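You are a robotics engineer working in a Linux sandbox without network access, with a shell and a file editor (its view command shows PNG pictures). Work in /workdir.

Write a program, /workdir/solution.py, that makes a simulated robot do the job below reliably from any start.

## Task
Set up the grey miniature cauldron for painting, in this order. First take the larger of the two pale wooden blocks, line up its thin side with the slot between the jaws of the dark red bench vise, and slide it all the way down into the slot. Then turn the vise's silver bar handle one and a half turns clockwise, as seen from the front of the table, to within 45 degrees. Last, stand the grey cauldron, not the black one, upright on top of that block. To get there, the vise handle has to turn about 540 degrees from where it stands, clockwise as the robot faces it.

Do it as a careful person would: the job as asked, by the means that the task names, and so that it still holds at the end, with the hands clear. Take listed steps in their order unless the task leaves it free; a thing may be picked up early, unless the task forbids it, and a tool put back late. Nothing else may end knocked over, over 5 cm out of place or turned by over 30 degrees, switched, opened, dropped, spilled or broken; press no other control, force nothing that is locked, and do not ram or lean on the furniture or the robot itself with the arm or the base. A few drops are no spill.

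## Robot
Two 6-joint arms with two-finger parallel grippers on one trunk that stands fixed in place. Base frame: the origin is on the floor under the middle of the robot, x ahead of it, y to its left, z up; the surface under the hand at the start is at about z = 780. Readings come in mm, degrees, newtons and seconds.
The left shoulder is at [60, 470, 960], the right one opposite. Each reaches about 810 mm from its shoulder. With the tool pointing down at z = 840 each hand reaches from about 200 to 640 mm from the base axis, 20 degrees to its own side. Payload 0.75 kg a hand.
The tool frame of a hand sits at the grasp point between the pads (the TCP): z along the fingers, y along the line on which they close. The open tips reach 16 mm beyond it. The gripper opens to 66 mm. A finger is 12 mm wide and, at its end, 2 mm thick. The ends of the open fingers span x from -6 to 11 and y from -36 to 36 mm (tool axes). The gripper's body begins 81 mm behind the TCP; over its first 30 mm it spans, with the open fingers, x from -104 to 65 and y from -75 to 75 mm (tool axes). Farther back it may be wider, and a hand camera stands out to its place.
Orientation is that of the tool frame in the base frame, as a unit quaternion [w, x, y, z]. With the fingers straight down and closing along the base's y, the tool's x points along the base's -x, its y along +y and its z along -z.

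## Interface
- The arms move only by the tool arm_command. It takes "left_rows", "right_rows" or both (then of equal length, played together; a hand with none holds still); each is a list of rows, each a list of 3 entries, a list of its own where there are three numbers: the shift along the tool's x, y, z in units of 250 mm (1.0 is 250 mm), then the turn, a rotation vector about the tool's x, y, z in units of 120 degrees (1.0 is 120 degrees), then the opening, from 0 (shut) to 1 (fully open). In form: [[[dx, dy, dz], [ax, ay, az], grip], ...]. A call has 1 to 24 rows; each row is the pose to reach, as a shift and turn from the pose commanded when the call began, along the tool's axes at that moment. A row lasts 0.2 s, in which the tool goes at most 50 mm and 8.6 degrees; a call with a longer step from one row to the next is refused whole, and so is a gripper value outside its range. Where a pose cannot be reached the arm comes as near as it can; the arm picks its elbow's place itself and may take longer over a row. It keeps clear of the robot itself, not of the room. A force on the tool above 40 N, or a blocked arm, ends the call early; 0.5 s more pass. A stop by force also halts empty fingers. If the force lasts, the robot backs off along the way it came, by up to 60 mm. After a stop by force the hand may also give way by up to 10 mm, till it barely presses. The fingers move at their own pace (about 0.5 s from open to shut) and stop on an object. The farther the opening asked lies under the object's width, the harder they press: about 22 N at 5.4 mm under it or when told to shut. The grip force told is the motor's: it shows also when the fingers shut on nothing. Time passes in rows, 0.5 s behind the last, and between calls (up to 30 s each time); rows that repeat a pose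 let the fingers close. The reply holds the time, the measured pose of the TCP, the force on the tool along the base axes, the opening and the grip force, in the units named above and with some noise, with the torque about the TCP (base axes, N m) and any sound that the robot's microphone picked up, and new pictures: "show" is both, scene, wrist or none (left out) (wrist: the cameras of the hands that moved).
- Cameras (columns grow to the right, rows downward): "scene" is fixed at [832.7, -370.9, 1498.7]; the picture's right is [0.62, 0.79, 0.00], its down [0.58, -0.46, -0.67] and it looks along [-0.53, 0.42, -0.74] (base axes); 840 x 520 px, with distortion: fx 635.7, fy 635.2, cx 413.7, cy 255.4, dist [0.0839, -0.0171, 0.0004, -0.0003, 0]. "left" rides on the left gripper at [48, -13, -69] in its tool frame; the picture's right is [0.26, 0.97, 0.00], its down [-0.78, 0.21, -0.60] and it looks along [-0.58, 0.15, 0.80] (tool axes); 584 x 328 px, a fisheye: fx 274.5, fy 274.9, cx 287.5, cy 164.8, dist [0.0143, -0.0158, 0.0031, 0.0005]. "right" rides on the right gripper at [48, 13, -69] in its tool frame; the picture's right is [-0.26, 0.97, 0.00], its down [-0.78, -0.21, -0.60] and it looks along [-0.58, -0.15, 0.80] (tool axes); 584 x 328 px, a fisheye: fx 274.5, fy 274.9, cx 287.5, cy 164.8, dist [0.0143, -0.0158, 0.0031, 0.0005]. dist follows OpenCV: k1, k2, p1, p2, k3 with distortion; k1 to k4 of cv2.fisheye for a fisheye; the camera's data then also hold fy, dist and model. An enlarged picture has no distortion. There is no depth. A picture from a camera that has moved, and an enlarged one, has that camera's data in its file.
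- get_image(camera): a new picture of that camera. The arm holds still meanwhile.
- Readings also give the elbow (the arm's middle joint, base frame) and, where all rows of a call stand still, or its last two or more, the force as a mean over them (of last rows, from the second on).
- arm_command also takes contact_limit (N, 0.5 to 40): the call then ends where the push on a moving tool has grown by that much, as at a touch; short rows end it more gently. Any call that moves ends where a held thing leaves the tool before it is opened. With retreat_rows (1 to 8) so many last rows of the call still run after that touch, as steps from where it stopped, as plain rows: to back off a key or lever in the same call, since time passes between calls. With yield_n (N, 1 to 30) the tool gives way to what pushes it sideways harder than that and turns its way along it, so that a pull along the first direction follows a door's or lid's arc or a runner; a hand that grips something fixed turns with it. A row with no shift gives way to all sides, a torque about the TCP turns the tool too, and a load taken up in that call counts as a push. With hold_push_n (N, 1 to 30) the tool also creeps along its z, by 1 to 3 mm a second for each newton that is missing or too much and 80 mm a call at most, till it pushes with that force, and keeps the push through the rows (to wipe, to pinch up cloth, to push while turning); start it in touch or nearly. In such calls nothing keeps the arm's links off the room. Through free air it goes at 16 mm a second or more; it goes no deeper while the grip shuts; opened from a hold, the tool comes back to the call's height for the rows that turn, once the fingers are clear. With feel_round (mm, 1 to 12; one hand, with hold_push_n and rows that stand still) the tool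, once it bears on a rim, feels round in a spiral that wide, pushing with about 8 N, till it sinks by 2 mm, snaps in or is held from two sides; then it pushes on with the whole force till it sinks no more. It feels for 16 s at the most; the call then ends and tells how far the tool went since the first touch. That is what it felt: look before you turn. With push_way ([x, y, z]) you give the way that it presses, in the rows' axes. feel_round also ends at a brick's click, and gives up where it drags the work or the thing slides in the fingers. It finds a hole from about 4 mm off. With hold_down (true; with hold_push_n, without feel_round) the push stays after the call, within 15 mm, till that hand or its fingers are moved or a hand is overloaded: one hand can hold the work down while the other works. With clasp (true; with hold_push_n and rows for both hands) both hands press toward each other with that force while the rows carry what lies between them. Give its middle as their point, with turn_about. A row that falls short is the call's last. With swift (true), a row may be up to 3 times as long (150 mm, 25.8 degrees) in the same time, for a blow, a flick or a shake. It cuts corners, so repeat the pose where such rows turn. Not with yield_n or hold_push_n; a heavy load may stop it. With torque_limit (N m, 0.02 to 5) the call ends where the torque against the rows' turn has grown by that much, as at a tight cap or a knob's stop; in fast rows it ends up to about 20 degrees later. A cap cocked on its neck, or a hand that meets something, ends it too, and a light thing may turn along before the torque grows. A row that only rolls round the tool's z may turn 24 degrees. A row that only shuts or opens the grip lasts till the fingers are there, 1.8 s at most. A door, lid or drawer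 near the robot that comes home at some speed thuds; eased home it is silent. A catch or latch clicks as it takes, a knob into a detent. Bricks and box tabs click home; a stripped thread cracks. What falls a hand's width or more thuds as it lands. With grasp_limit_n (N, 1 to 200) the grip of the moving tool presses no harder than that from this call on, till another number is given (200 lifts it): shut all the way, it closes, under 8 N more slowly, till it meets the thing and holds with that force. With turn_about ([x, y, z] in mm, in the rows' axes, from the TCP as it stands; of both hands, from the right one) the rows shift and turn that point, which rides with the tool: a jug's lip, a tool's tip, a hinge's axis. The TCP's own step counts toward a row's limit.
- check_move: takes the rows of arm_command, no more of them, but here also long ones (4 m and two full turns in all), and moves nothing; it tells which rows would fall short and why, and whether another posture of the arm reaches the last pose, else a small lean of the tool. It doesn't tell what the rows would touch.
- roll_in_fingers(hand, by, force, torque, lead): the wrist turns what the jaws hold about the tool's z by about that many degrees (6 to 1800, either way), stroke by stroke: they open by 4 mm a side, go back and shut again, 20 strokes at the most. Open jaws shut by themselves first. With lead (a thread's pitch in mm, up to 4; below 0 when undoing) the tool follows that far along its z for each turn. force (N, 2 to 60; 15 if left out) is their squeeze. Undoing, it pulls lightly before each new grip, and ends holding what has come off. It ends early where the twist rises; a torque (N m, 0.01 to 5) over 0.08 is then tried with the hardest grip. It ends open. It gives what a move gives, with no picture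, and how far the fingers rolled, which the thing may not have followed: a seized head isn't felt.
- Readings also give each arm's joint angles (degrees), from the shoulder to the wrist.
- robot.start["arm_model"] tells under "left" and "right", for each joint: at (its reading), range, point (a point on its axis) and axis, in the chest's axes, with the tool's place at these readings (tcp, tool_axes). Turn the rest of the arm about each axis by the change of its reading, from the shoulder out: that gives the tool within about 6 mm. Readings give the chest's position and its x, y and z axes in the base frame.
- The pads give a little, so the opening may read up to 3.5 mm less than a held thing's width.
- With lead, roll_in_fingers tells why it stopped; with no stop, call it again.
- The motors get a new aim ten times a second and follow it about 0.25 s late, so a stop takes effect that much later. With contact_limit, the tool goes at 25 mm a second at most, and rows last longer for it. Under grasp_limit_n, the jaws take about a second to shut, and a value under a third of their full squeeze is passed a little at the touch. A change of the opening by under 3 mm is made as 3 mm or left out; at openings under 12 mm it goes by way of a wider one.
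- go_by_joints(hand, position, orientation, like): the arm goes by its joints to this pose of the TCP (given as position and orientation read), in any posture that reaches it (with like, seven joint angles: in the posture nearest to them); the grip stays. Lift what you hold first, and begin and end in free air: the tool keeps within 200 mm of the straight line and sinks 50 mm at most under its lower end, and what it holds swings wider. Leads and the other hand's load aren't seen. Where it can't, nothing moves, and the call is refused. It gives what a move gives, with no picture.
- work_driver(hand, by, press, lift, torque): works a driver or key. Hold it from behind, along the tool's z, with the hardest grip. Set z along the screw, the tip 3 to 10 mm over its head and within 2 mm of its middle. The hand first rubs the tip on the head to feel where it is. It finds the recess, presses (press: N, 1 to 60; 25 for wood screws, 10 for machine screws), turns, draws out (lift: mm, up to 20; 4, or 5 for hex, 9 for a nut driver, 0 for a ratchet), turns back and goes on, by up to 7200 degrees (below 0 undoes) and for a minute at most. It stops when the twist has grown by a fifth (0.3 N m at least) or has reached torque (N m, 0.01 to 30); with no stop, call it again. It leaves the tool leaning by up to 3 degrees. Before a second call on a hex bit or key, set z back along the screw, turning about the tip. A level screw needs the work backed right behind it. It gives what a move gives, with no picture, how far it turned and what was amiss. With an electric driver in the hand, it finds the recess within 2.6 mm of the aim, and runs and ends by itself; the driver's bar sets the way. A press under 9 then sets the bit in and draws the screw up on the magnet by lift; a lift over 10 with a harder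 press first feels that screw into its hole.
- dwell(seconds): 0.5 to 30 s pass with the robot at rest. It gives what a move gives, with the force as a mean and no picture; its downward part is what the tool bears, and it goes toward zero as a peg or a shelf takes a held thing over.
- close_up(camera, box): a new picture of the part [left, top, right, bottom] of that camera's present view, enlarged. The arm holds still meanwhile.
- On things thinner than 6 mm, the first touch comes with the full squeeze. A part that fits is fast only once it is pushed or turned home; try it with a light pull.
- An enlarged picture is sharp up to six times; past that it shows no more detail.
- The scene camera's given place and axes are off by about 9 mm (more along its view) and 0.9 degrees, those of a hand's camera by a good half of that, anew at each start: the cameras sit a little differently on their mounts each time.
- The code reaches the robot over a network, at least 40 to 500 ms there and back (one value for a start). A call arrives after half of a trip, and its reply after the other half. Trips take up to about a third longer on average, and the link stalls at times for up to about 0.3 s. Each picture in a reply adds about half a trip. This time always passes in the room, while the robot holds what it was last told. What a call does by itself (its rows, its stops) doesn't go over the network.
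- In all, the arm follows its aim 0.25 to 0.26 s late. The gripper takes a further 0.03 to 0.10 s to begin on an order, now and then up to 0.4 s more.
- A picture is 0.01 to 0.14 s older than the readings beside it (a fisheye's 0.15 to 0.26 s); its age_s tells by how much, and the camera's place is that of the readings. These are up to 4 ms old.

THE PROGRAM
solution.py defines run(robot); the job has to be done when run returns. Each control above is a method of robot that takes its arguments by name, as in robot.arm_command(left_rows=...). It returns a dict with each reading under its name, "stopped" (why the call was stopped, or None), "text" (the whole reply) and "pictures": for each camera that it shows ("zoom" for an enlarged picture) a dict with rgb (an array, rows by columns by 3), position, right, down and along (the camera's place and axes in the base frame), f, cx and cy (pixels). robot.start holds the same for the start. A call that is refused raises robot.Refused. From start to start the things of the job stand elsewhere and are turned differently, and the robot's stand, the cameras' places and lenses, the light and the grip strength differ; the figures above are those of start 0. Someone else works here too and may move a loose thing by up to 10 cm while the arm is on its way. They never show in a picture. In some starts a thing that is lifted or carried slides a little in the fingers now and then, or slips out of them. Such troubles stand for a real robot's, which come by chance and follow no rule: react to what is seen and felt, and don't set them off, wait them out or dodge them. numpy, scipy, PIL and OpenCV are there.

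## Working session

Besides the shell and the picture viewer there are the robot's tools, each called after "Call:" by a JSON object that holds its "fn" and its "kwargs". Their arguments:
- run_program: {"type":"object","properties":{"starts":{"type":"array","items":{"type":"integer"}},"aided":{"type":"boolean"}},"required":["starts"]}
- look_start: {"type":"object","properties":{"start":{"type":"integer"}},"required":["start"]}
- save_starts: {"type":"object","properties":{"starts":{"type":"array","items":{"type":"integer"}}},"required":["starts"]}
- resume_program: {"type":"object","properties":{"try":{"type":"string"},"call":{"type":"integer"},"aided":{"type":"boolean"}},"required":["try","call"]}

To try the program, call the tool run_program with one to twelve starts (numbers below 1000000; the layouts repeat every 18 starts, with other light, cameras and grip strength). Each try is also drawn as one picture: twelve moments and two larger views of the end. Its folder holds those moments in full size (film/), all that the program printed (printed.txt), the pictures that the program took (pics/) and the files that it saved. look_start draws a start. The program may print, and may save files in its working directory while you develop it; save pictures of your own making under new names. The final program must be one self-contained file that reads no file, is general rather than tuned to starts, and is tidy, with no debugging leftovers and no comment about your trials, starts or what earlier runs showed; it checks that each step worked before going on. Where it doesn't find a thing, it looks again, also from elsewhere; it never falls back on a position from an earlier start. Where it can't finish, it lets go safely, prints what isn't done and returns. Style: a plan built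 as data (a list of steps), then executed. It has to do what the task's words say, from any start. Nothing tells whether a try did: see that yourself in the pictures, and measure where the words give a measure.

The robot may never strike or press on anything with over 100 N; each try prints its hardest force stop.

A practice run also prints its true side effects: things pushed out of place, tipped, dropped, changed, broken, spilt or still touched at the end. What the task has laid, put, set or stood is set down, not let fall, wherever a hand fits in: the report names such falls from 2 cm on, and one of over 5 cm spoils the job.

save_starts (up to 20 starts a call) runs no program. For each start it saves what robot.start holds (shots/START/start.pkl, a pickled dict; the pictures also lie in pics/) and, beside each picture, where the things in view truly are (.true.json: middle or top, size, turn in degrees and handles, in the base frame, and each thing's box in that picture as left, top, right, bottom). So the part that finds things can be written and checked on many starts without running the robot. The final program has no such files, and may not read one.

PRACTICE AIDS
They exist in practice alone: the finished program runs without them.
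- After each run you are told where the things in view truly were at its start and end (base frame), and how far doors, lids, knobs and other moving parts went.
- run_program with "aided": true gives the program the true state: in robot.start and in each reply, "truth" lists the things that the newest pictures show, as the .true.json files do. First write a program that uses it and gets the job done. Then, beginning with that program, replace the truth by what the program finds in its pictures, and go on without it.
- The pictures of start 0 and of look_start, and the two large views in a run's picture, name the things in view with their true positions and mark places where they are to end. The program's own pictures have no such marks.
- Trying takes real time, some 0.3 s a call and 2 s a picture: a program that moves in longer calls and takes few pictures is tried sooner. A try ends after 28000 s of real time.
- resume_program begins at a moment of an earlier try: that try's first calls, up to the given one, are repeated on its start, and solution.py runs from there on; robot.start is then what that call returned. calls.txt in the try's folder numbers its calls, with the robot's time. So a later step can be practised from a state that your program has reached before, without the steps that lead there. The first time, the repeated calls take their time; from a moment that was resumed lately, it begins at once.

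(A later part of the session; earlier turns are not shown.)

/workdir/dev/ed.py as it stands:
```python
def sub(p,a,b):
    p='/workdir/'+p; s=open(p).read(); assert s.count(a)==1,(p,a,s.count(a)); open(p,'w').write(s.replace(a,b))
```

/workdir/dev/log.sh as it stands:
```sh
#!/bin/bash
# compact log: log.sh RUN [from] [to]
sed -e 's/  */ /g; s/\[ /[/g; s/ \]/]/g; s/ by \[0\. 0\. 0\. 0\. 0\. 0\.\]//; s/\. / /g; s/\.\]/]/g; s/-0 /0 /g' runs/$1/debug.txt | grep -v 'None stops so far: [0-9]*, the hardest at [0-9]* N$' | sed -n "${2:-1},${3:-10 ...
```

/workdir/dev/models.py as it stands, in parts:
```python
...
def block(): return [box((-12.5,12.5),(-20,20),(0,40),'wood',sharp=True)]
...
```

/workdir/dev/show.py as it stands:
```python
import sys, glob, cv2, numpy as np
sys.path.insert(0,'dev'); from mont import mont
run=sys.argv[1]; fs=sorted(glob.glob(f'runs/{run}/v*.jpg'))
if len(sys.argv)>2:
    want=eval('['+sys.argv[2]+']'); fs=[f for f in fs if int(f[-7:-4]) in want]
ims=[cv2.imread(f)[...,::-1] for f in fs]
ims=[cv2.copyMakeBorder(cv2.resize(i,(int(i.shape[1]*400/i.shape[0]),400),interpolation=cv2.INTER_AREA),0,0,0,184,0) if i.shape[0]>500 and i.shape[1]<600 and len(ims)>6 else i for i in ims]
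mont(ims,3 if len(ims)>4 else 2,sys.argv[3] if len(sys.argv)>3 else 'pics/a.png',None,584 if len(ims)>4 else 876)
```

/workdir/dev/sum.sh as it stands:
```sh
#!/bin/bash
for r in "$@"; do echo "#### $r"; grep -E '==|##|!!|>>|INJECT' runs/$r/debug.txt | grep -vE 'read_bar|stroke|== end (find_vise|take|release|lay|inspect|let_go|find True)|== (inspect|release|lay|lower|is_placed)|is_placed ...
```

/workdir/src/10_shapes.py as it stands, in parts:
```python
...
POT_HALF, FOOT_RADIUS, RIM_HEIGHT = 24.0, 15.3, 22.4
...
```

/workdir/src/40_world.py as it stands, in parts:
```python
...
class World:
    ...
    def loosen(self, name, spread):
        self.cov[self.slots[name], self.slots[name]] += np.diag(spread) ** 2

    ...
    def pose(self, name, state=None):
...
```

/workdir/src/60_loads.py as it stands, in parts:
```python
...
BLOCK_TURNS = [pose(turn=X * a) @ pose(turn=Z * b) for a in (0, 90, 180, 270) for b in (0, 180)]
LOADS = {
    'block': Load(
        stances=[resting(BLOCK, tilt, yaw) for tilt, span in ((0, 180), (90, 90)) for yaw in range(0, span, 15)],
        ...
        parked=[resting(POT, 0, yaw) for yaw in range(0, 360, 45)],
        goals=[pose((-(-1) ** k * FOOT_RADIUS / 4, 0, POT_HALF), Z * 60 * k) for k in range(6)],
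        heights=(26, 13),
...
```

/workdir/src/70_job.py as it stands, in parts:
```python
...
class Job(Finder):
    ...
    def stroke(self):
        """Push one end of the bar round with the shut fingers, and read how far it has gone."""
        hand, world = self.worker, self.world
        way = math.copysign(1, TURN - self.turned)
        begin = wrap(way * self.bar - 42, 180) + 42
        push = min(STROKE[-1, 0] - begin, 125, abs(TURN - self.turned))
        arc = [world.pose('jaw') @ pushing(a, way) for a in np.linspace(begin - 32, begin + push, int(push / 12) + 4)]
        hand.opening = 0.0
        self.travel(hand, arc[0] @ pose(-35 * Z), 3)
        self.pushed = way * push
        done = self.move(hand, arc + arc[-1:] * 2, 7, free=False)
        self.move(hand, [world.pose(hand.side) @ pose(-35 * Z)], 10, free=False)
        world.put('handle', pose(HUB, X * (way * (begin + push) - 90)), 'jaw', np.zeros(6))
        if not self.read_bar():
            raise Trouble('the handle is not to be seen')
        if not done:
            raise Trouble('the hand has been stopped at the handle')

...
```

Call:
{"fn": "run_program", "kwargs": {"starts": [214462,2417,45,46,47,49], "aided": false}}

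```text
start 214462: the program ran to its end; ended at 318 s after 152 calls; force stops 0; side effects: none; picture: runs/025_start214462/film.png
truly, at the start (base frame, mm): wooden block middle [410.0, 150.0, 800.0], turned -90.0 degrees; vise jaws top [631.0, 120.0, 810.0], turned -90.0 degrees; vise handle middle [531.0, 120.0, 824.0], turned to 0.0 degrees (shut -1440.0, open 3720.0); miniature cauldron middle [410.0, 30.0, 804.0], turned -90.0 degrees; grey cauldron bail middle [428.0, 30.0, 813.0], turned to -115.0 degrees (shut -115.0, open 115.0); blank card tag middle [525.0, -65.0, 780.0], turned -87.0 degrees; craft stick middle [559.0, 2.0, 781.0], turned 2.0 degrees; craft stick middle [555.0, 18.0, 781.0], turned 1.0 degrees; rubber stamp middle [600.0, -50.0, 818.0], turned -85.0 degrees; craft stick middle [559.0, 34.0, 781.0], turned -1.0 degrees; craft stick middle [555.0, 50.0, 781.0], turned -2.0 degrees; ink pad middle [595.0, -210.0, 788.0], turned -90.0 degrees; vise jaw middle [605.0, 120.0, 824.0], slid to 0.0 (shut 31.0, open -12.0); right outlet switch middle [590.0, -335.0, 824.0], turned to 12.0 degrees (shut -12.0, open 12.0); wooden disc middle [538.0, 380.0, 785.0], turned -90.0 degrees; short dowel middle [600.0, 312.0, 784.0], turned 2.0 degrees
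truly, at the end (base frame, mm): wooden block middle [632.0, 118.0, 830.0], turned -90.0 degrees; vise jaws top [631.0, 120.0, 810.0], turned -90.0 degrees; vise handle middle [536.0, 120.0, 824.0], turned to 530.1 degrees (shut -1440.0, open 3720.0); miniature cauldron middle [637.0, 115.0, 874.0], turned -30.0 degrees; right outlet switch middle [590.0, -335.0, 824.0], turned to 12.0 degrees (shut -12.0, open 12.0); wooden disc middle [538.0, 380.0, 785.0], turned -90.0 degrees; ink pad middle [595.0, -210.0, 788.0], turned -90.0 degrees; short dowel middle [600.0, 312.0, 784.0], turned 2.0 degrees; short dowel middle [606.0, 292.0, 784.0], turned -1.0 degrees; short dowel middle [612.0, 272.0, 784.0], turned -4.0 degrees; blank card tag middle [525.0, -65.0, 780.0], turned -87.0 degrees; grey cauldron bail middle [646.0, 130.0, 883.0], turned to -115.0 degrees (shut -115.0, open 115.0); vise jaw middle [609.0, 120.0, 824.0], slid to 4.4 (shut 31.0, open -12.0); rubber stamp middle [600.0, -50.0, 818.0], turned -85.0 degrees; craft stick middle [555.0, 50.0, 781.0], turned -2.0 degrees; craft stick middle [559.0, 34.0, 781.0], turned -1.0 degrees
truly, parts that move: vise handle turns from -1440 (shut) to 3720 (open) degrees: 0 at the start, 0 to 537.1 on the way, 530.1 at the end; grey cauldron bail turns from -115 (shut) to 115 (open) degrees: -115 at the start, -115 to -115 on the way, -115 at the end; vise jaw slides from 31 (shut) to -12 (open) mm: 0 at the start, 0 to 4.5 on the way, 4.4 at the end; right outlet switch turns from -12 (shut) to 12 (open) degrees: 12 at the start, 12 to 12 on the way, 12 at the end; sanding disc turns from 0 (shut) to 360 (open) degrees: 0 at the start, 0 to 0 on the way, 0 at the end; turntable plate turns from 0 (shut) to 360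 (open) degrees: -0 at the start, -0 to -0 on the way, -0 at the end; sander switch turns from -12 (shut) to 12 (open) degrees: -12 at the start, -12 to -12 on the way, -12 at the end
Done. The handle has turned 530 degrees.
END 318.1 calls 152 cpu 87.8

start 2417: the program ran to its end; ended at 248 s after 138 calls; force stops 0; side effects: none; picture: runs/025_start2417/film.png
truly, at the start (base frame, mm): wooden block middle [410.0, 150.0, 800.0], turned -90.0 degrees; vise jaws top [631.0, 120.0, 810.0], turned -90.0 degrees; vise handle middle [531.0, 120.0, 824.0], turned to 0.0 degrees (shut -1440.0, open 3720.0); miniature cauldron middle [410.0, 30.0, 804.0], turned -90.0 degrees; grey cauldron bail middle [428.0, 30.0, 813.0], turned to -115.0 degrees (shut -115.0, open 115.0); wooden disc middle [538.0, 380.0, 785.0], turned -90.0 degrees; blank card tag middle [525.0, -65.0, 780.0], turned -87.0 degrees; short dowel middle [600.0, 312.0, 784.0], turned 2.0 degrees; short dowel middle [606.0, 292.0, 784.0], turned -1.0 degrees; short dowel middle [612.0, 272.0, 784.0], turned -4.0 degrees; craft stick middle [559.0, 2.0, 781.0], turned 2.0 degrees; rubber stamp middle [600.0, -50.0, 818.0], turned -85.0 degrees; craft stick middle [555.0, 18.0, 781.0], turned 1.0 degrees; vise jaw middle [605.0, 120.0, 824.0], slid to 0.0 (shut 31.0, open -12.0); craft stick middle [559.0, 34.0, 781.0], turned -1.0 degrees; craft stick middle [555.0, 50.0, 781.0], turned -2.0 degrees
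truly, at the end (base frame, mm): wooden block middle [632.0, 119.0, 830.0], turned -89.0 degrees; vise jaws top [631.0, 120.0, 810.0], turned -90.0 degrees; vise handle middle [536.0, 120.0, 824.0], turned to 549.5 degrees (shut -1440.0, open 3720.0); miniature cauldron middle [637.0, 120.0, 874.0], turned -30.0 degrees; wooden disc middle [538.0, 380.0, 785.0], turned -90.0 degrees; right outlet switch middle [590.0, -335.0, 824.0], turned to 12.0 degrees (shut -12.0, open 12.0); ink pad middle [595.0, -210.0, 788.0], turned -90.0 degrees; short dowel middle [600.0, 312.0, 784.0], turned 2.0 degrees; short dowel middle [606.0, 292.0, 784.0], turned -1.0 degrees; short dowel middle [612.0, 272.0, 784.0], turned -4.0 degrees; grey cauldron bail middle [646.0, 135.0, 883.0], turned to -115.0 degrees (shut -115.0, open 115.0); vise jaw middle [610.0, 120.0, 824.0], slid to 4.6 (shut 31.0, open -12.0); blank card tag middle [525.0, -65.0, 780.0], turned -87.0 degrees; craft stick middle [555.0, 50.0, 781.0], turned -2.0 degrees; rubber stamp middle [600.0, -50.0, 818.0], turned -85.0 degrees; craft stick middle [559.0, 34.0, 781.0], turned -1.0 degrees
truly, parts that move: vise handle turns from -1440 (shut) to 3720 (open) degrees: 0 at the start, 0 to 549.5 on the way, 549.5 at the end; grey cauldron bail turns from -115 (shut) to 115 (open) degrees: -115 at the start, -115 to -115 on the way, -115 at the end; vise jaw slides from 31 (shut) to -12 (open) mm: 0 at the start, 0 to 4.6 on the way, 4.6 at the end; right outlet switch turns from -12 (shut) to 12 (open) degrees: 12 at the start, 12 to 12 on the way, 12 at the end; sanding disc turns from 0 (shut) to 360 (open) degrees: 0 at the start, 0 to 0 on the way, 0 at the end; turntable plate turns from 0 (shut) to 360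 (open) degrees: -0 at the start, -0 to -0 on the way, -0 at the end; sander switch turns from -12 (shut) to 12 (open) degrees: -12 at the start, -12 to -12 on the way, -12 at the end
Done. The handle has turned 550 degrees.
END 248.1 calls 138 cpu 81.3

start 45: the program ran to its end; ended at 286 s after 132 calls; force stops 0; side effects: none; picture: runs/025_start45/film.png
truly, at the start (base frame, mm): wooden block middle [410.0, -50.0, 800.0], turned -90.0 degrees; vise jaws top [631.0, -80.0, 810.0], turned -90.0 degrees; vise handle middle [531.0, -80.0, 824.0], turned to 0.0 degrees (shut -1440.0, open 3720.0); miniature cauldron middle [410.0, -170.0, 804.0], turned -90.0 degrees; grey cauldron bail middle [428.0, -170.0, 813.0], turned to -115.0 degrees (shut -115.0, open 115.0); blank card tag middle [525.0, -265.0, 780.0], turned -87.0 degrees; rubber stamp middle [600.0, -250.0, 818.0], turned -85.0 degrees; craft stick middle [559.0, -198.0, 781.0], turned 2.0 degrees; craft stick middle [555.0, -182.0, 781.0], turned 1.0 degrees; craft stick middle [559.0, -166.0, 781.0], turned -1.0 degrees; craft stick middle [555.0, -150.0, 781.0], turned -2.0 degrees; wooden disc middle [538.0, 180.0, 785.0], turned -90.0 degrees; ink pad middle [595.0, -410.0, 788.0], turned -90.0 degrees; vise jaw middle [605.0, -80.0, 824.0], slid to 0.0 (shut 31.0, open -12.0); short dowel middle [600.0, 112.0, 784.0], turned 2.0 degrees; short dowel middle [606.0, 92.0, 784.0], turned -1.0 degrees
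truly, at the end (base frame, mm): wooden block middle [632.0, -79.0, 830.0], turned -91.0 degrees; vise handle middle [536.0, -80.0, 824.0], turned to 541.1 degrees (shut -1440.0, open 3720.0); miniature cauldron middle [636.0, -75.0, 874.0], turned -153.0 degrees; blank card tag middle [525.0, -265.0, 780.0], turned -87.0 degrees; wooden disc middle [538.0, 180.0, 785.0], turned -90.0 degrees; rubber stamp middle [600.0, -250.0, 818.0], turned -85.0 degrees; craft stick middle [559.0, -198.0, 781.0], turned 2.0 degrees; craft stick middle [555.0, -182.0, 781.0], turned 1.0 degrees; ink pad middle [595.0, -410.0, 788.0], turned -90.0 degrees; craft stick middle [559.0, -166.0, 781.0], turned -1.0 degrees; craft stick middle [555.0, -150.0, 781.0], turned -2.0 degrees; grey cauldron bail middle [644.0, -91.0, 883.0], turned to -115.0 degrees (shut -115.0, open 115.0); short dowel middle [600.0, 112.0, 784.0], turned 2.0 degrees; vise jaw middle [609.0, -80.0, 824.0], slid to 4.5 (shut 31.0, open -12.0); wooden cube middle [615.0, 515.0, 795.0], turned -105.0 degrees; craft stick middle [684.0, 287.0, 783.0], turned -43.0 degrees
truly, parts that move: vise handle turns from -1440 (shut) to 3720 (open) degrees: 0 at the start, 0 to 541.1 on the way, 541.1 at the end; grey cauldron bail turns from -115 (shut) to 115 (open) degrees: -115 at the start, -115 to -115 on the way, -115 at the end; vise jaw slides from 31 (shut) to -12 (open) mm: 0 at the start, 0 to 4.5 on the way, 4.5 at the end; turntable plate turns from 0 (shut) to 360 (open) degrees: -0 at the start, -0 to -0 on the way, -0 at the end; sanding disc turns from 0 (shut) to 360 (open) degrees: 0 at the start, 0 to 0 on the way, 0 at the end
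Done. The handle has turned 541 degrees.
END 285.6 calls 132 cpu 76.6

start 46: the program ran to its end; ended at 232 s after 138 calls; force stops 0; side effects: none; picture: runs/025_start46/film.png
truly, at the start (base frame, mm): wooden block middle [410.0, 150.0, 800.0], turned -90.0 degrees; vise jaws top [631.0, 120.0, 810.0], turned -90.0 degrees; vise handle middle [531.0, 120.0, 824.0], turned to 0.0 degrees (shut -1440.0, open 3720.0); miniature cauldron middle [410.0, 30.0, 804.0], turned -90.0 degrees; grey cauldron bail middle [428.0, 30.0, 813.0], turned to -115.0 degrees (shut -115.0, open 115.0); blank card tag middle [525.0, -65.0, 780.0], turned -87.0 degrees; craft stick middle [559.0, 2.0, 781.0], turned 2.0 degrees; craft stick middle [555.0, 18.0, 781.0], turned 1.0 degrees; rubber stamp middle [600.0, -50.0, 818.0], turned -85.0 degrees; craft stick middle [559.0, 34.0, 781.0], turned -1.0 degrees; craft stick middle [555.0, 50.0, 781.0], turned -2.0 degrees; ink pad middle [595.0, -210.0, 788.0], turned -90.0 degrees; wooden disc middle [538.0, 380.0, 785.0], turned -90.0 degrees; vise jaw middle [605.0, 120.0, 824.0], slid to 0.0 (shut 31.0, open -12.0); short dowel middle [600.0, 312.0, 784.0], turned 2.0 degrees; short dowel middle [606.0, 292.0, 784.0], turned -1.0 degrees
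truly, at the end (base frame, mm): wooden block middle [632.0, 119.0, 830.0], turned -89.0 degrees; vise jaws top [631.0, 120.0, 810.0], turned -90.0 degrees; vise handle middle [536.0, 120.0, 824.0], turned to 552.5 degrees (shut -1440.0, open 3720.0); miniature cauldron middle [637.0, 115.0, 874.0], turned -28.0 degrees; right outlet switch middle [590.0, -335.0, 824.0], turned to 12.0 degrees (shut -12.0, open 12.0); wooden disc middle [538.0, 380.0, 785.0], turned -90.0 degrees; ink pad middle [595.0, -210.0, 788.0], turned -90.0 degrees; short dowel middle [600.0, 312.0, 784.0], turned 2.0 degrees; short dowel middle [606.0, 292.0, 784.0], turned -1.0 degrees; short dowel middle [612.0, 272.0, 784.0], turned -4.0 degrees; blank card tag middle [525.0, -65.0, 780.0], turned -87.0 degrees; grey cauldron bail middle [645.0, 131.0, 883.0], turned to -115.0 degrees (shut -115.0, open 115.0); vise jaw middle [610.0, 120.0, 824.0], slid to 4.6 (shut 31.0, open -12.0); rubber stamp middle [600.0, -50.0, 818.0], turned -85.0 degrees; craft stick middle [555.0, 50.0, 781.0], turned -2.0 degrees; craft stick middle [559.0, 34.0, 781.0], turned -1.0 degrees
truly, parts that move: vise handle turns from -1440 (shut) to 3720 (open) degrees: 0 at the start, 0 to 552.5 on the way, 552.5 at the end; grey cauldron bail turns from -115 (shut) to 115 (open) degrees: -115 at the start, -115 to -115 on the way, -115 at the end; vise jaw slides from 31 (shut) to -12 (open) mm: 0 at the start, 0 to 4.6 on the way, 4.6 at the end; right outlet switch turns from -12 (shut) to 12 (open) degrees: 12 at the start, 12 to 12 on the way, 12 at the end; sanding disc turns from 0 (shut) to 360 (open) degrees: 0 at the start, 0 to 0 on the way, 0 at the end; turntable plate turns from 0 (shut) to 360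 (open) degrees: -0 at the start, -0 to -0 on the way, -0 at the end; sander switch turns from -12 (shut) to 12 (open) degrees: -12 at the start, -12 to -12 on the way, -12 at the end
Done. The handle has turned 552 degrees.
END 232.1 calls 138 cpu 69.6

start 47: the program ran to its end; ended at 366 s after 181 calls; force stops 0; side effects: none; picture: runs/025_start47/film.png
truly, at the start (base frame, mm): wooden block middle [410.0, -50.0, 800.0], turned -90.0 degrees; vise jaws top [631.0, -80.0, 810.0], turned -90.0 degrees; vise handle middle [531.0, -80.0, 824.0], turned to 0.0 degrees (shut -1440.0, open 3720.0); miniature cauldron middle [410.0, -170.0, 804.0], turned -90.0 degrees; grey cauldron bail middle [428.0, -170.0, 813.0], turned to -115.0 degrees (shut -115.0, open 115.0); wooden disc middle [538.0, 180.0, 785.0], turned -90.0 degrees; vise jaw middle [605.0, -80.0, 824.0], slid to 0.0 (shut 31.0, open -12.0); short dowel middle [600.0, 112.0, 784.0], turned 2.0 degrees; short dowel middle [606.0, 92.0, 784.0], turned -1.0 degrees; short dowel middle [612.0, 72.0, 784.0], turned -4.0 degrees; craft stick middle [555.0, -150.0, 781.0], turned -2.0 degrees; craft stick middle [559.0, -166.0, 781.0], turned -1.0 degrees; craft stick middle [555.0, -182.0, 781.0], turned 1.0 degrees; blank card tag middle [525.0, -265.0, 780.0], turned -87.0 degrees; craft stick middle [559.0, -198.0, 781.0], turned 2.0 degrees; rubber stamp middle [600.0, -250.0, 818.0], turned -85.0 degrees
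truly, at the end (base frame, mm): wooden block middle [632.0, -82.0, 830.0], turned -90.0 degrees; vise jaws top [631.0, -80.0, 810.0], turned -90.0 degrees; vise handle middle [536.0, -80.0, 824.0], turned to 552.9 degrees (shut -1440.0, open 3720.0); miniature cauldron middle [628.0, -86.0, 874.0], turned -88.0 degrees; blank card tag middle [525.0, -265.0, 780.0], turned -87.0 degrees; wooden disc middle [538.0, 180.0, 785.0], turned -90.0 degrees; rubber stamp middle [600.0, -250.0, 818.0], turned -85.0 degrees; craft stick middle [559.0, -198.0, 781.0], turned 2.0 degrees; ink pad middle [595.0, -410.0, 788.0], turned -90.0 degrees; craft stick middle [555.0, -182.0, 781.0], turned 1.0 degrees; craft stick middle [559.0, -166.0, 781.0], turned -1.0 degrees; craft stick middle [555.0, -150.0, 781.0], turned -2.0 degrees; short dowel middle [600.0, 112.0, 784.0], turned 2.0 degrees; grey cauldron bail middle [646.0, -86.0, 883.0], turned to -115.0 degrees (shut -115.0, open 115.0); vise jaw middle [610.0, -80.0, 824.0], slid to 4.6 (shut 31.0, open -12.0); wooden cube middle [615.0, 515.0, 795.0], turned -105.0 degrees
truly, parts that move: vise handle turns from -1440 (shut) to 3720 (open) degrees: 0 at the start, 0 to 553 on the way, 552.9 at the end; grey cauldron bail turns from -115 (shut) to 115 (open) degrees: -115 at the start, -115 to -115 on the way, -115 at the end; vise jaw slides from 31 (shut) to -12 (open) mm: 0 at the start, 0 to 4.6 on the way, 4.6 at the end; turntable plate turns from 0 (shut) to 360 (open) degrees: -0 at the start, -0 to -0 on the way, -0 at the end; sanding disc turns from 0 (shut) to 360 (open) degrees: 0 at the start, 0 to 0 on the way, 0 at the end; sander switch turns from -12 (shut) to 12 (open) degrees: -12 at the start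, -12 to -12 on the way, -12 at the end; right outlet switch turns from -12 (shut) to 12 (open) degrees: 12 at the start, 12 to 12 on the way, 12 at the end
Setback: the cauldron is no longer where it was.
Setback: the block is not to be seen in the slot.
Done. The handle has turned 552 degrees.
END 365.9 calls 181 cpu 110.5

start 49: the program ran to its end; ended at 233 s after 130 calls; force stops 0; side effects: none; picture: runs/025_start49/film.png
truly, at the start (base frame, mm): wooden block middle [410.0, 150.0, 800.0], turned -90.0 degrees; vise jaws top [631.0, 120.0, 810.0], turned -90.0 degrees; vise handle middle [531.0, 120.0, 824.0], turned to 0.0 degrees (shut -1440.0, open 3720.0); miniature cauldron middle [410.0, 30.0, 804.0], turned -90.0 degrees; grey cauldron bail middle [428.0, 30.0, 813.0], turned to -115.0 degrees (shut -115.0, open 115.0); wooden disc middle [538.0, 380.0, 785.0], turned -90.0 degrees; short dowel middle [600.0, 312.0, 784.0], turned 2.0 degrees; blank card tag middle [525.0, -65.0, 780.0], turned -87.0 degrees; short dowel middle [606.0, 292.0, 784.0], turned -1.0 degrees; short dowel middle [612.0, 272.0, 784.0], turned -4.0 degrees; craft stick middle [559.0, 2.0, 781.0], turned 2.0 degrees; craft stick middle [555.0, 18.0, 781.0], turned 1.0 degrees; rubber stamp middle [600.0, -50.0, 818.0], turned -85.0 degrees; craft stick middle [559.0, 34.0, 781.0], turned -1.0 degrees; craft stick middle [555.0, 50.0, 781.0], turned -2.0 degrees; ink pad middle [595.0, -210.0, 788.0], turned -90.0 degrees
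truly, at the end (base frame, mm): wooden block middle [632.0, 119.0, 830.0], turned -90.0 degrees; vise jaws top [631.0, 120.0, 810.0], turned -90.0 degrees; vise handle middle [536.0, 120.0, 824.0], turned to 528.2 degrees (shut -1440.0, open 3720.0); miniature cauldron middle [636.0, 119.0, 874.0], turned -27.0 degrees; wooden disc middle [538.0, 380.0, 785.0], turned -90.0 degrees; right outlet switch middle [590.0, -335.0, 824.0], turned to 12.0 degrees (shut -12.0, open 12.0); ink pad middle [595.0, -210.0, 788.0], turned -90.0 degrees; short dowel middle [600.0, 312.0, 784.0], turned 2.0 degrees; short dowel middle [606.0, 292.0, 784.0], turned -1.0 degrees; short dowel middle [612.0, 272.0, 784.0], turned -4.0 degrees; grey cauldron bail middle [644.0, 134.0, 883.0], turned to -115.0 degrees (shut -115.0, open 115.0); vise jaw middle [609.0, 120.0, 824.0], slid to 4.4 (shut 31.0, open -12.0); blank card tag middle [525.0, -65.0, 780.0], turned -87.0 degrees; craft stick middle [555.0, 50.0, 781.0], turned -2.0 degrees; craft stick middle [559.0, 34.0, 781.0], turned -1.0 degrees; rubber stamp middle [600.0, -50.0, 818.0], turned -85.0 degrees
truly, parts that move: vise handle turns from -1440 (shut) to 3720 (open) degrees: 0 at the start, 0 to 535.9 on the way, 528.2 at the end; grey cauldron bail turns from -115 (shut) to 115 (open) degrees: -115 at the start, -115 to -115 on the way, -115 at the end; vise jaw slides from 31 (shut) to -12 (open) mm: 0 at the start, 0 to 4.5 on the way, 4.4 at the end; right outlet switch turns from -12 (shut) to 12 (open) degrees: 12 at the start, 12 to 12 on the way, 12 at the end; sanding disc turns from 0 (shut) to 360 (open) degrees: 0 at the start, 0 to 0 on the way, 0 at the end; turntable plate turns from 0 (shut) to 360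 (open) degrees: -0 at the start, -0 to -0 on the way, -0 at the end; sander switch turns from -12 (shut) to 12 (open) degrees: -12 at the start, -12 to -12 on the way, -12 at the end
Done. The handle has turned 528 degrees.
END 232.6 calls 130 cpu 76.4
```

```bash
cd /workdir; W=150 dev/sum.sh 025_start47; dev/log.sh 025_start47 | awk '/== lay cauldron/{c++} c==1' | grep -v '^ move' | head -24 | cut -c1-140; echo; for r in runs/02[1345]*; do awk -v r=${r##*/} '/== lay cauldron/{c=1} c && $1=="block"{printf "%s:%s ", r, $2; exit}' $r/debug.txt; done | tr ' ' '\n' | sort -t: -k2 | head -12 | tr '\n' ' '
```

```text
#### 025_start47
== find block call 18
== take block call 23
== end lower True [-1.9 -2.2 0.8 -0.1 0.3 0.1]
== find cauldron call 55
== find cauldron call 93
== take cauldron call 98
>> Setback: the cauldron is no longer where it was.
== let_go call 100
== find cauldron call 106
== take cauldron call 111
>> Setback: the block is not to be seen in the slot.
== let_go call 125
== set_down cauldron call 126
== end set_down None 
== find cauldron call 138
== take cauldron call 144
== end lower True [-0. -3.9 -0.1 -0.1 0.4 0.5]
>> Done. The handle has turned 552 degrees.
>> END 365.9 calls 181 cpu 110.5
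== lay cauldron call 121
 pic 49 right call 124 t 251.5
 cauldron 0.38 by [-0.9 -0.1 -1 -0.5 1.3 0.1] at [-8.7 -2.8 115] [-0.5 1.9 -0.1]
 vise 0.70 by [-1.8 1 -1.3 0 0.3 0.2] at [635.3 -80 779.3] -0.6
 pic 50 left call 125 t 251.5
 vise 0.50 by [0.2 0 0.1 0 0 -0] at [635.3 -80 779.2] -0.6
 block 0.27 at [-2.1 -1.9 49.6] [-0.3 0.3 -0.4]
>> Setback: the block is not to be seen in the slot.
== let_go call 125
== set_down cauldron call 126
== release cauldron call 129
 grip r 62.8 -> 62.8 0.0 F [-8.4, -2.6, 5.3]
== end release None 
== end set_down None 
== end let_go None 
 pic 51 right call 134 t 276.7
 vise 0.54 by [-0.2 -1.2 -0.2 0.1 0.1 -0.3] at [635.2 -80 779.1] -0.6
 spin handle [12 0 -0] None
 handle 0.64 by [-0.1 0 0 0.6 0 -0] at [-118.4 0 44] [12.6 0 -0]
 pic 52 right call 136 t 279.7
 vise 0.54 by [-0.5 0 1 0 0 0] at [635.2 -80.1 779.1] -0.6
 pic 53 left call 137 t 279.7
 vise 0.49 by [0 0.3 -0.1 0 0 -0] at [635.2 -80 779.1] -0.6
 pic 54 right call 138 t 279.7

025_start47:0.27 023_start46:0.33 024_start81114:0.43 024_start1301:0.46 021_start42:0.50 024_start2417:0.50 025_start49:0.50 021_start40:0.51 023_start49:0.51 023_start52:0.51 021_start38:0.52 021_start41:0.53 
```

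```bash
cd /workdir; dev/log.sh 025_start47 | grep -E '^ (block|pic|== )|^==' | awk '/== lower block/{c=1} c' | grep -B1 -E '^ block|^== end lower' | grep -v '^--' | head -60 | cut -c1-120 | grep -v '^ pic' ; python3 dev/show.py 025_start47 "50,53,54"
```

```text
 block 0.67 by [0.1 0.1 -0.4 -0.2 0.2 -0.1] at [-1.3 1.9 90.6] [-0.5 0.4 -0.1]
 block 0.48 by [-0.3 -0.3 0.2 0.1 0 0.5] at [-1.6 2 90.6] [-0.4 0.3 0.4]
 block 0.72 by [0.1 0.1 -0.2 0 0.1 0] at [1.4 1.3 77.4] [0.5 -0.4 0]
 block 0.37 by [-0.4 -0.3 0.1 0.1 0 0.1] at [1 1.6 77.6] [0.6 -0.5 0.2]
 block 0.62 by [0.1 0 -0.3 -0.1 0.1 0] at [-1.1 -1.8 51.4] [0 0.1 -0.1]
 block 0.23 at [-0.6 -1.9 52.3] [0 0 -0]
 block 0.54 by [0 0 0 -0.1 0 0] at [-0.8 -1.9 51.7] [-0.1 0 -0]
 block 0.42 by [-0.9 -0.1 0.2 0 0.1 0.1] at [-1.9 -2.1 50.8] [-0.1 0.3 0.1]
== end lower True [-1.9 -2.2 0.8 -0.1 0.3 0.1]
 block 0.69 by [-0.1 0.1 -1.3 -0.3 -0.1 -0.2] at [-2 -2.1 49.6] [-0.4 0.2 -0.1]
 block 0.75 by [0 0.2 -0.1 0.2 0 -0.3] at [-2.1 -1.9 49.6] [-0.3 0.2 -0.4]
 block 0.27 at [-2.1 -1.9 49.6] [-0.3 0.3 -0.4]
 block 0.61 by [2.4 0.6 0.2 -0.1 0.3 0.6] at [0.2 -1.3 49.7] [-0.4 0.5 0.2]
 block 0.75 by [0.7 -0.7 -0.2 0.1 -0.2 -0.2] at [0.6 -1.9 49.6] [-0.3 0.3 0]
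 block 0.59 by [0.1 0 -0.1 0 -0.1 0] at [0.7 -1.9 49.5] [-0.3 0.3 0.1]
 block 0.54 by [0 -0.1 0 0 0 0.1] at [0.8 -1.9 49.5] [-0.3 0.2 0.2]
 block 0.49 by [0 0 0 0 0 0] at [0.9 -2 49.5] [-0.4 0.2 0.2]
 block 0.44 by [0 0 -0.1 0 0 0] at [0.8 -2 49.5] [-0.4 0.2 0.2]
== end lower True [0 -3.9 -0.1 -0.1 0.4 0.5]
```

View /workdir/pics/a.png

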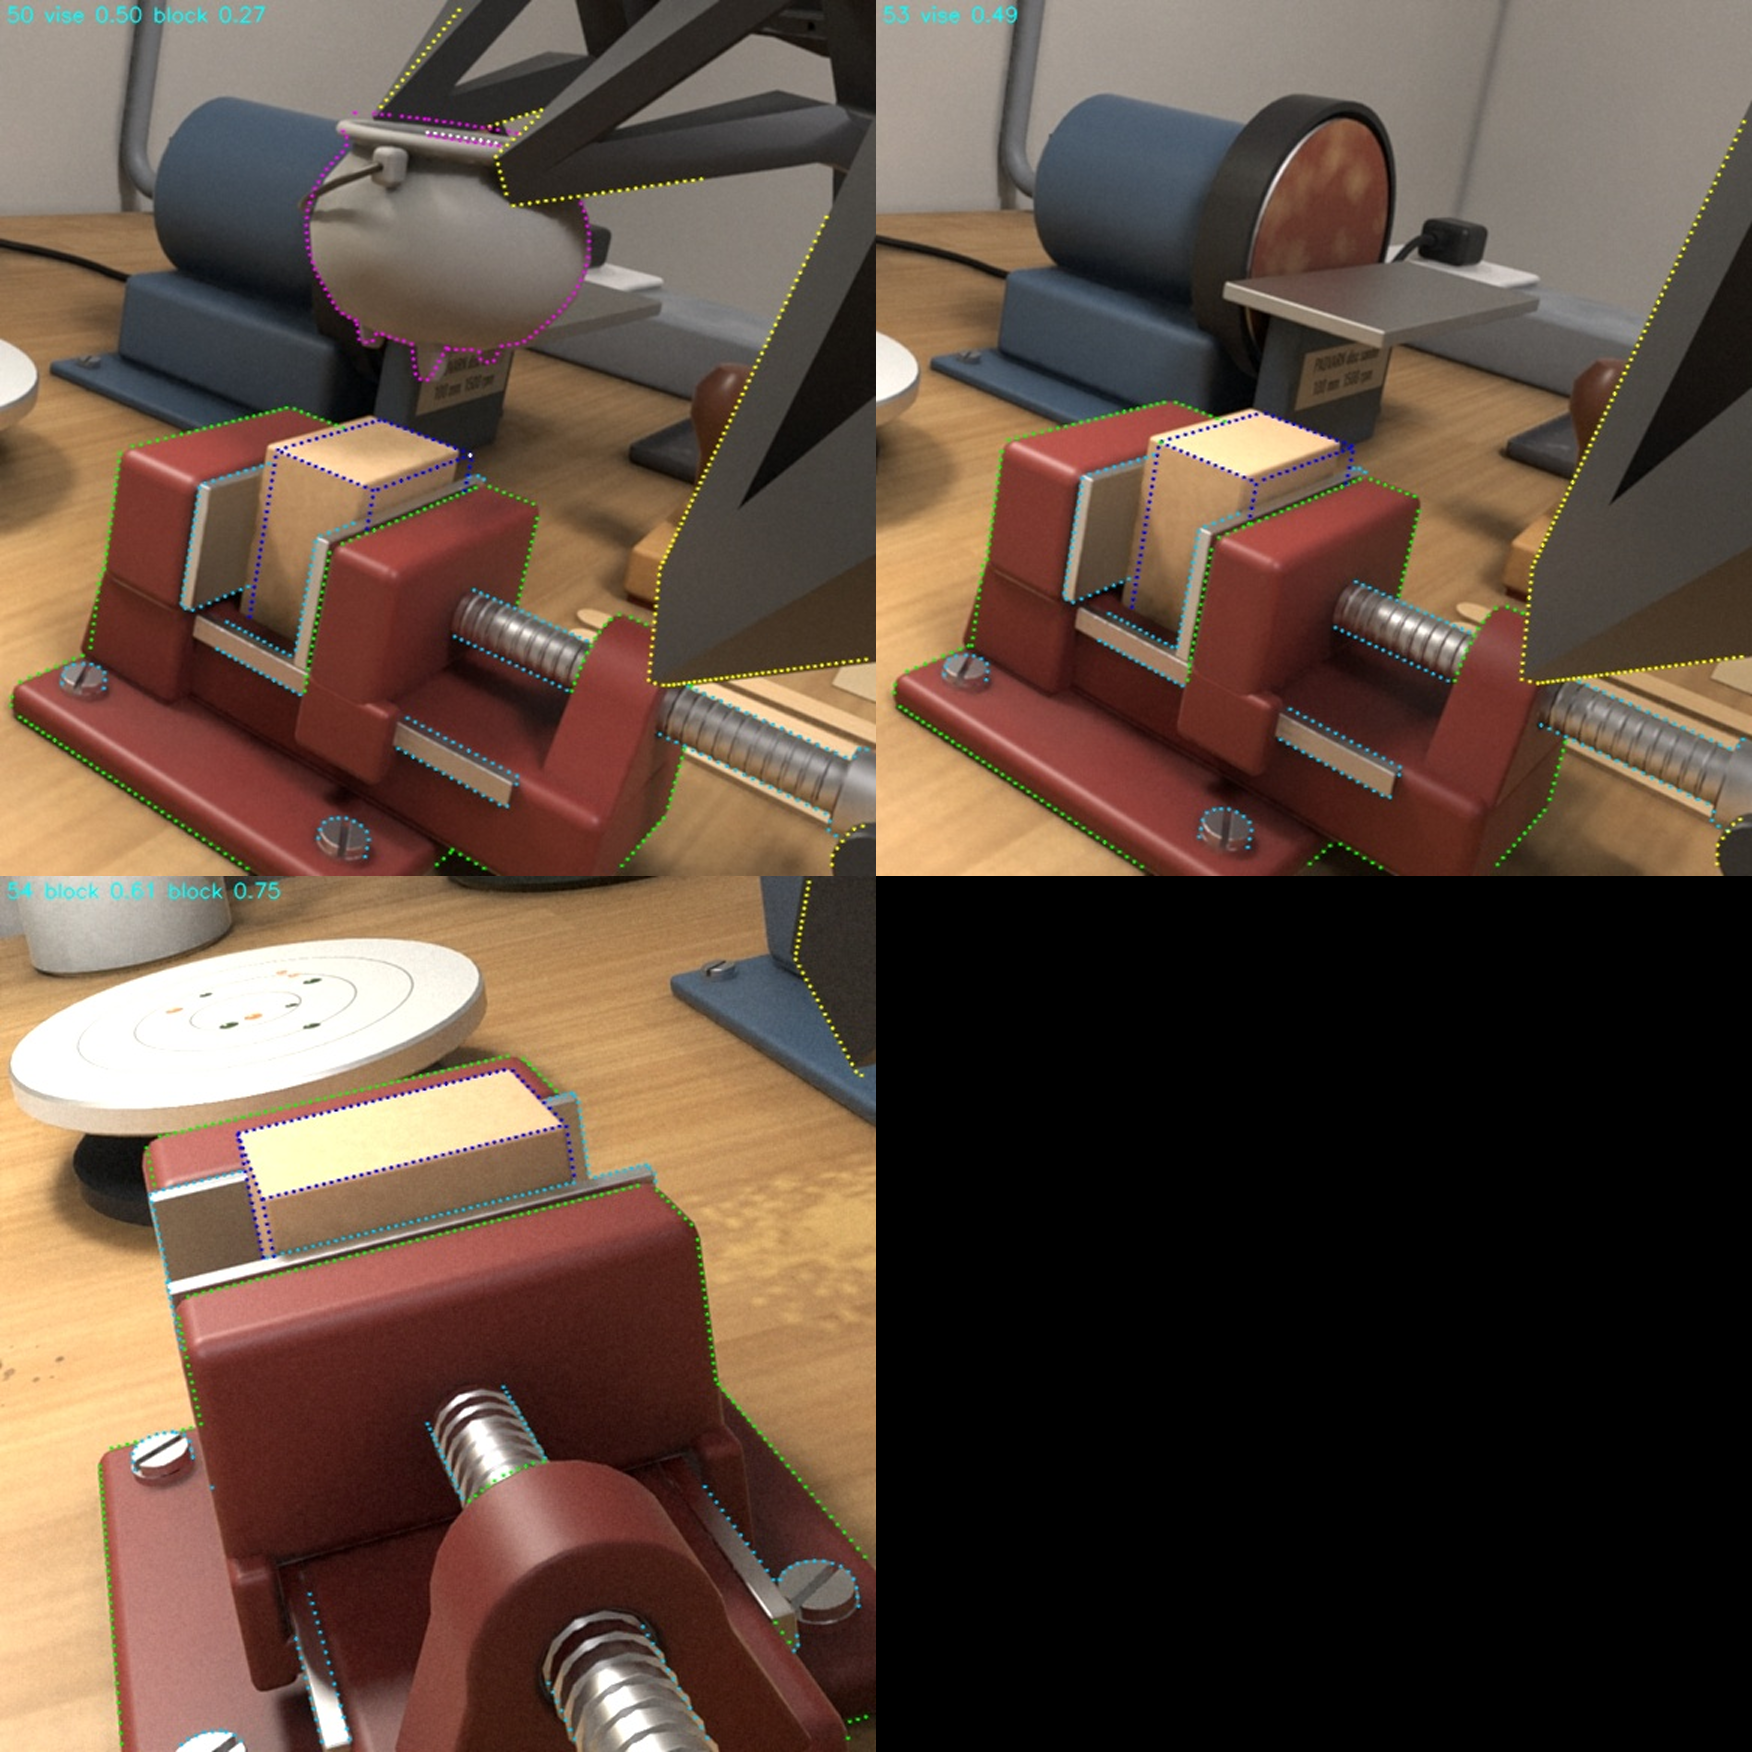

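```bash
cd /workdir; cat > tmp/e.py <<'EOF'
exec(open('/workdir/dev/ed.py').read())
sub('src/70_job.py', '''        """Push one end of the bar round with the shut fingers, and read how far it has gone."""
''', '''        """Push one end of the bar round with the shut fingers, and read how far it went. The jaw may shift the block."""
''')
sub('src/70_job.py', """        self.pushed = way * push
""", """        self.pushed = way * push
        world.loosen('block', (1, .2, 0, 0, 0, .7))
""")
sub('src/70_job.py', "and read how far it went. The jaw may shift the block.", "and read it anew. The jaw may shift the block.")
sub('src/60_loads.py', "goals=[pose((-(-1) ** k * FOOT_RADIUS / 4, 0, POT_HALF), Z * 60 * k) for k in range(6)],",
    "goals=[pose((-(-1) ** k * OFF_MIDDLE, 0, POT_HALF), Z * 60 * k) for k in range(6)],")
sub('src/60_loads.py', "LOADS = {\n", "OFF_MIDDLE = 3.3  # where the cauldron has all three feet on the block's narrow top\nLOADS = {\n")
EOF
python3 tmp/e.py; ./build.sh dev; awk 'length > 120 {print FILENAME": "FNR": "length}' src/*.py; cp -r src tmp/src_026
```

```text
1595 solution.py
```

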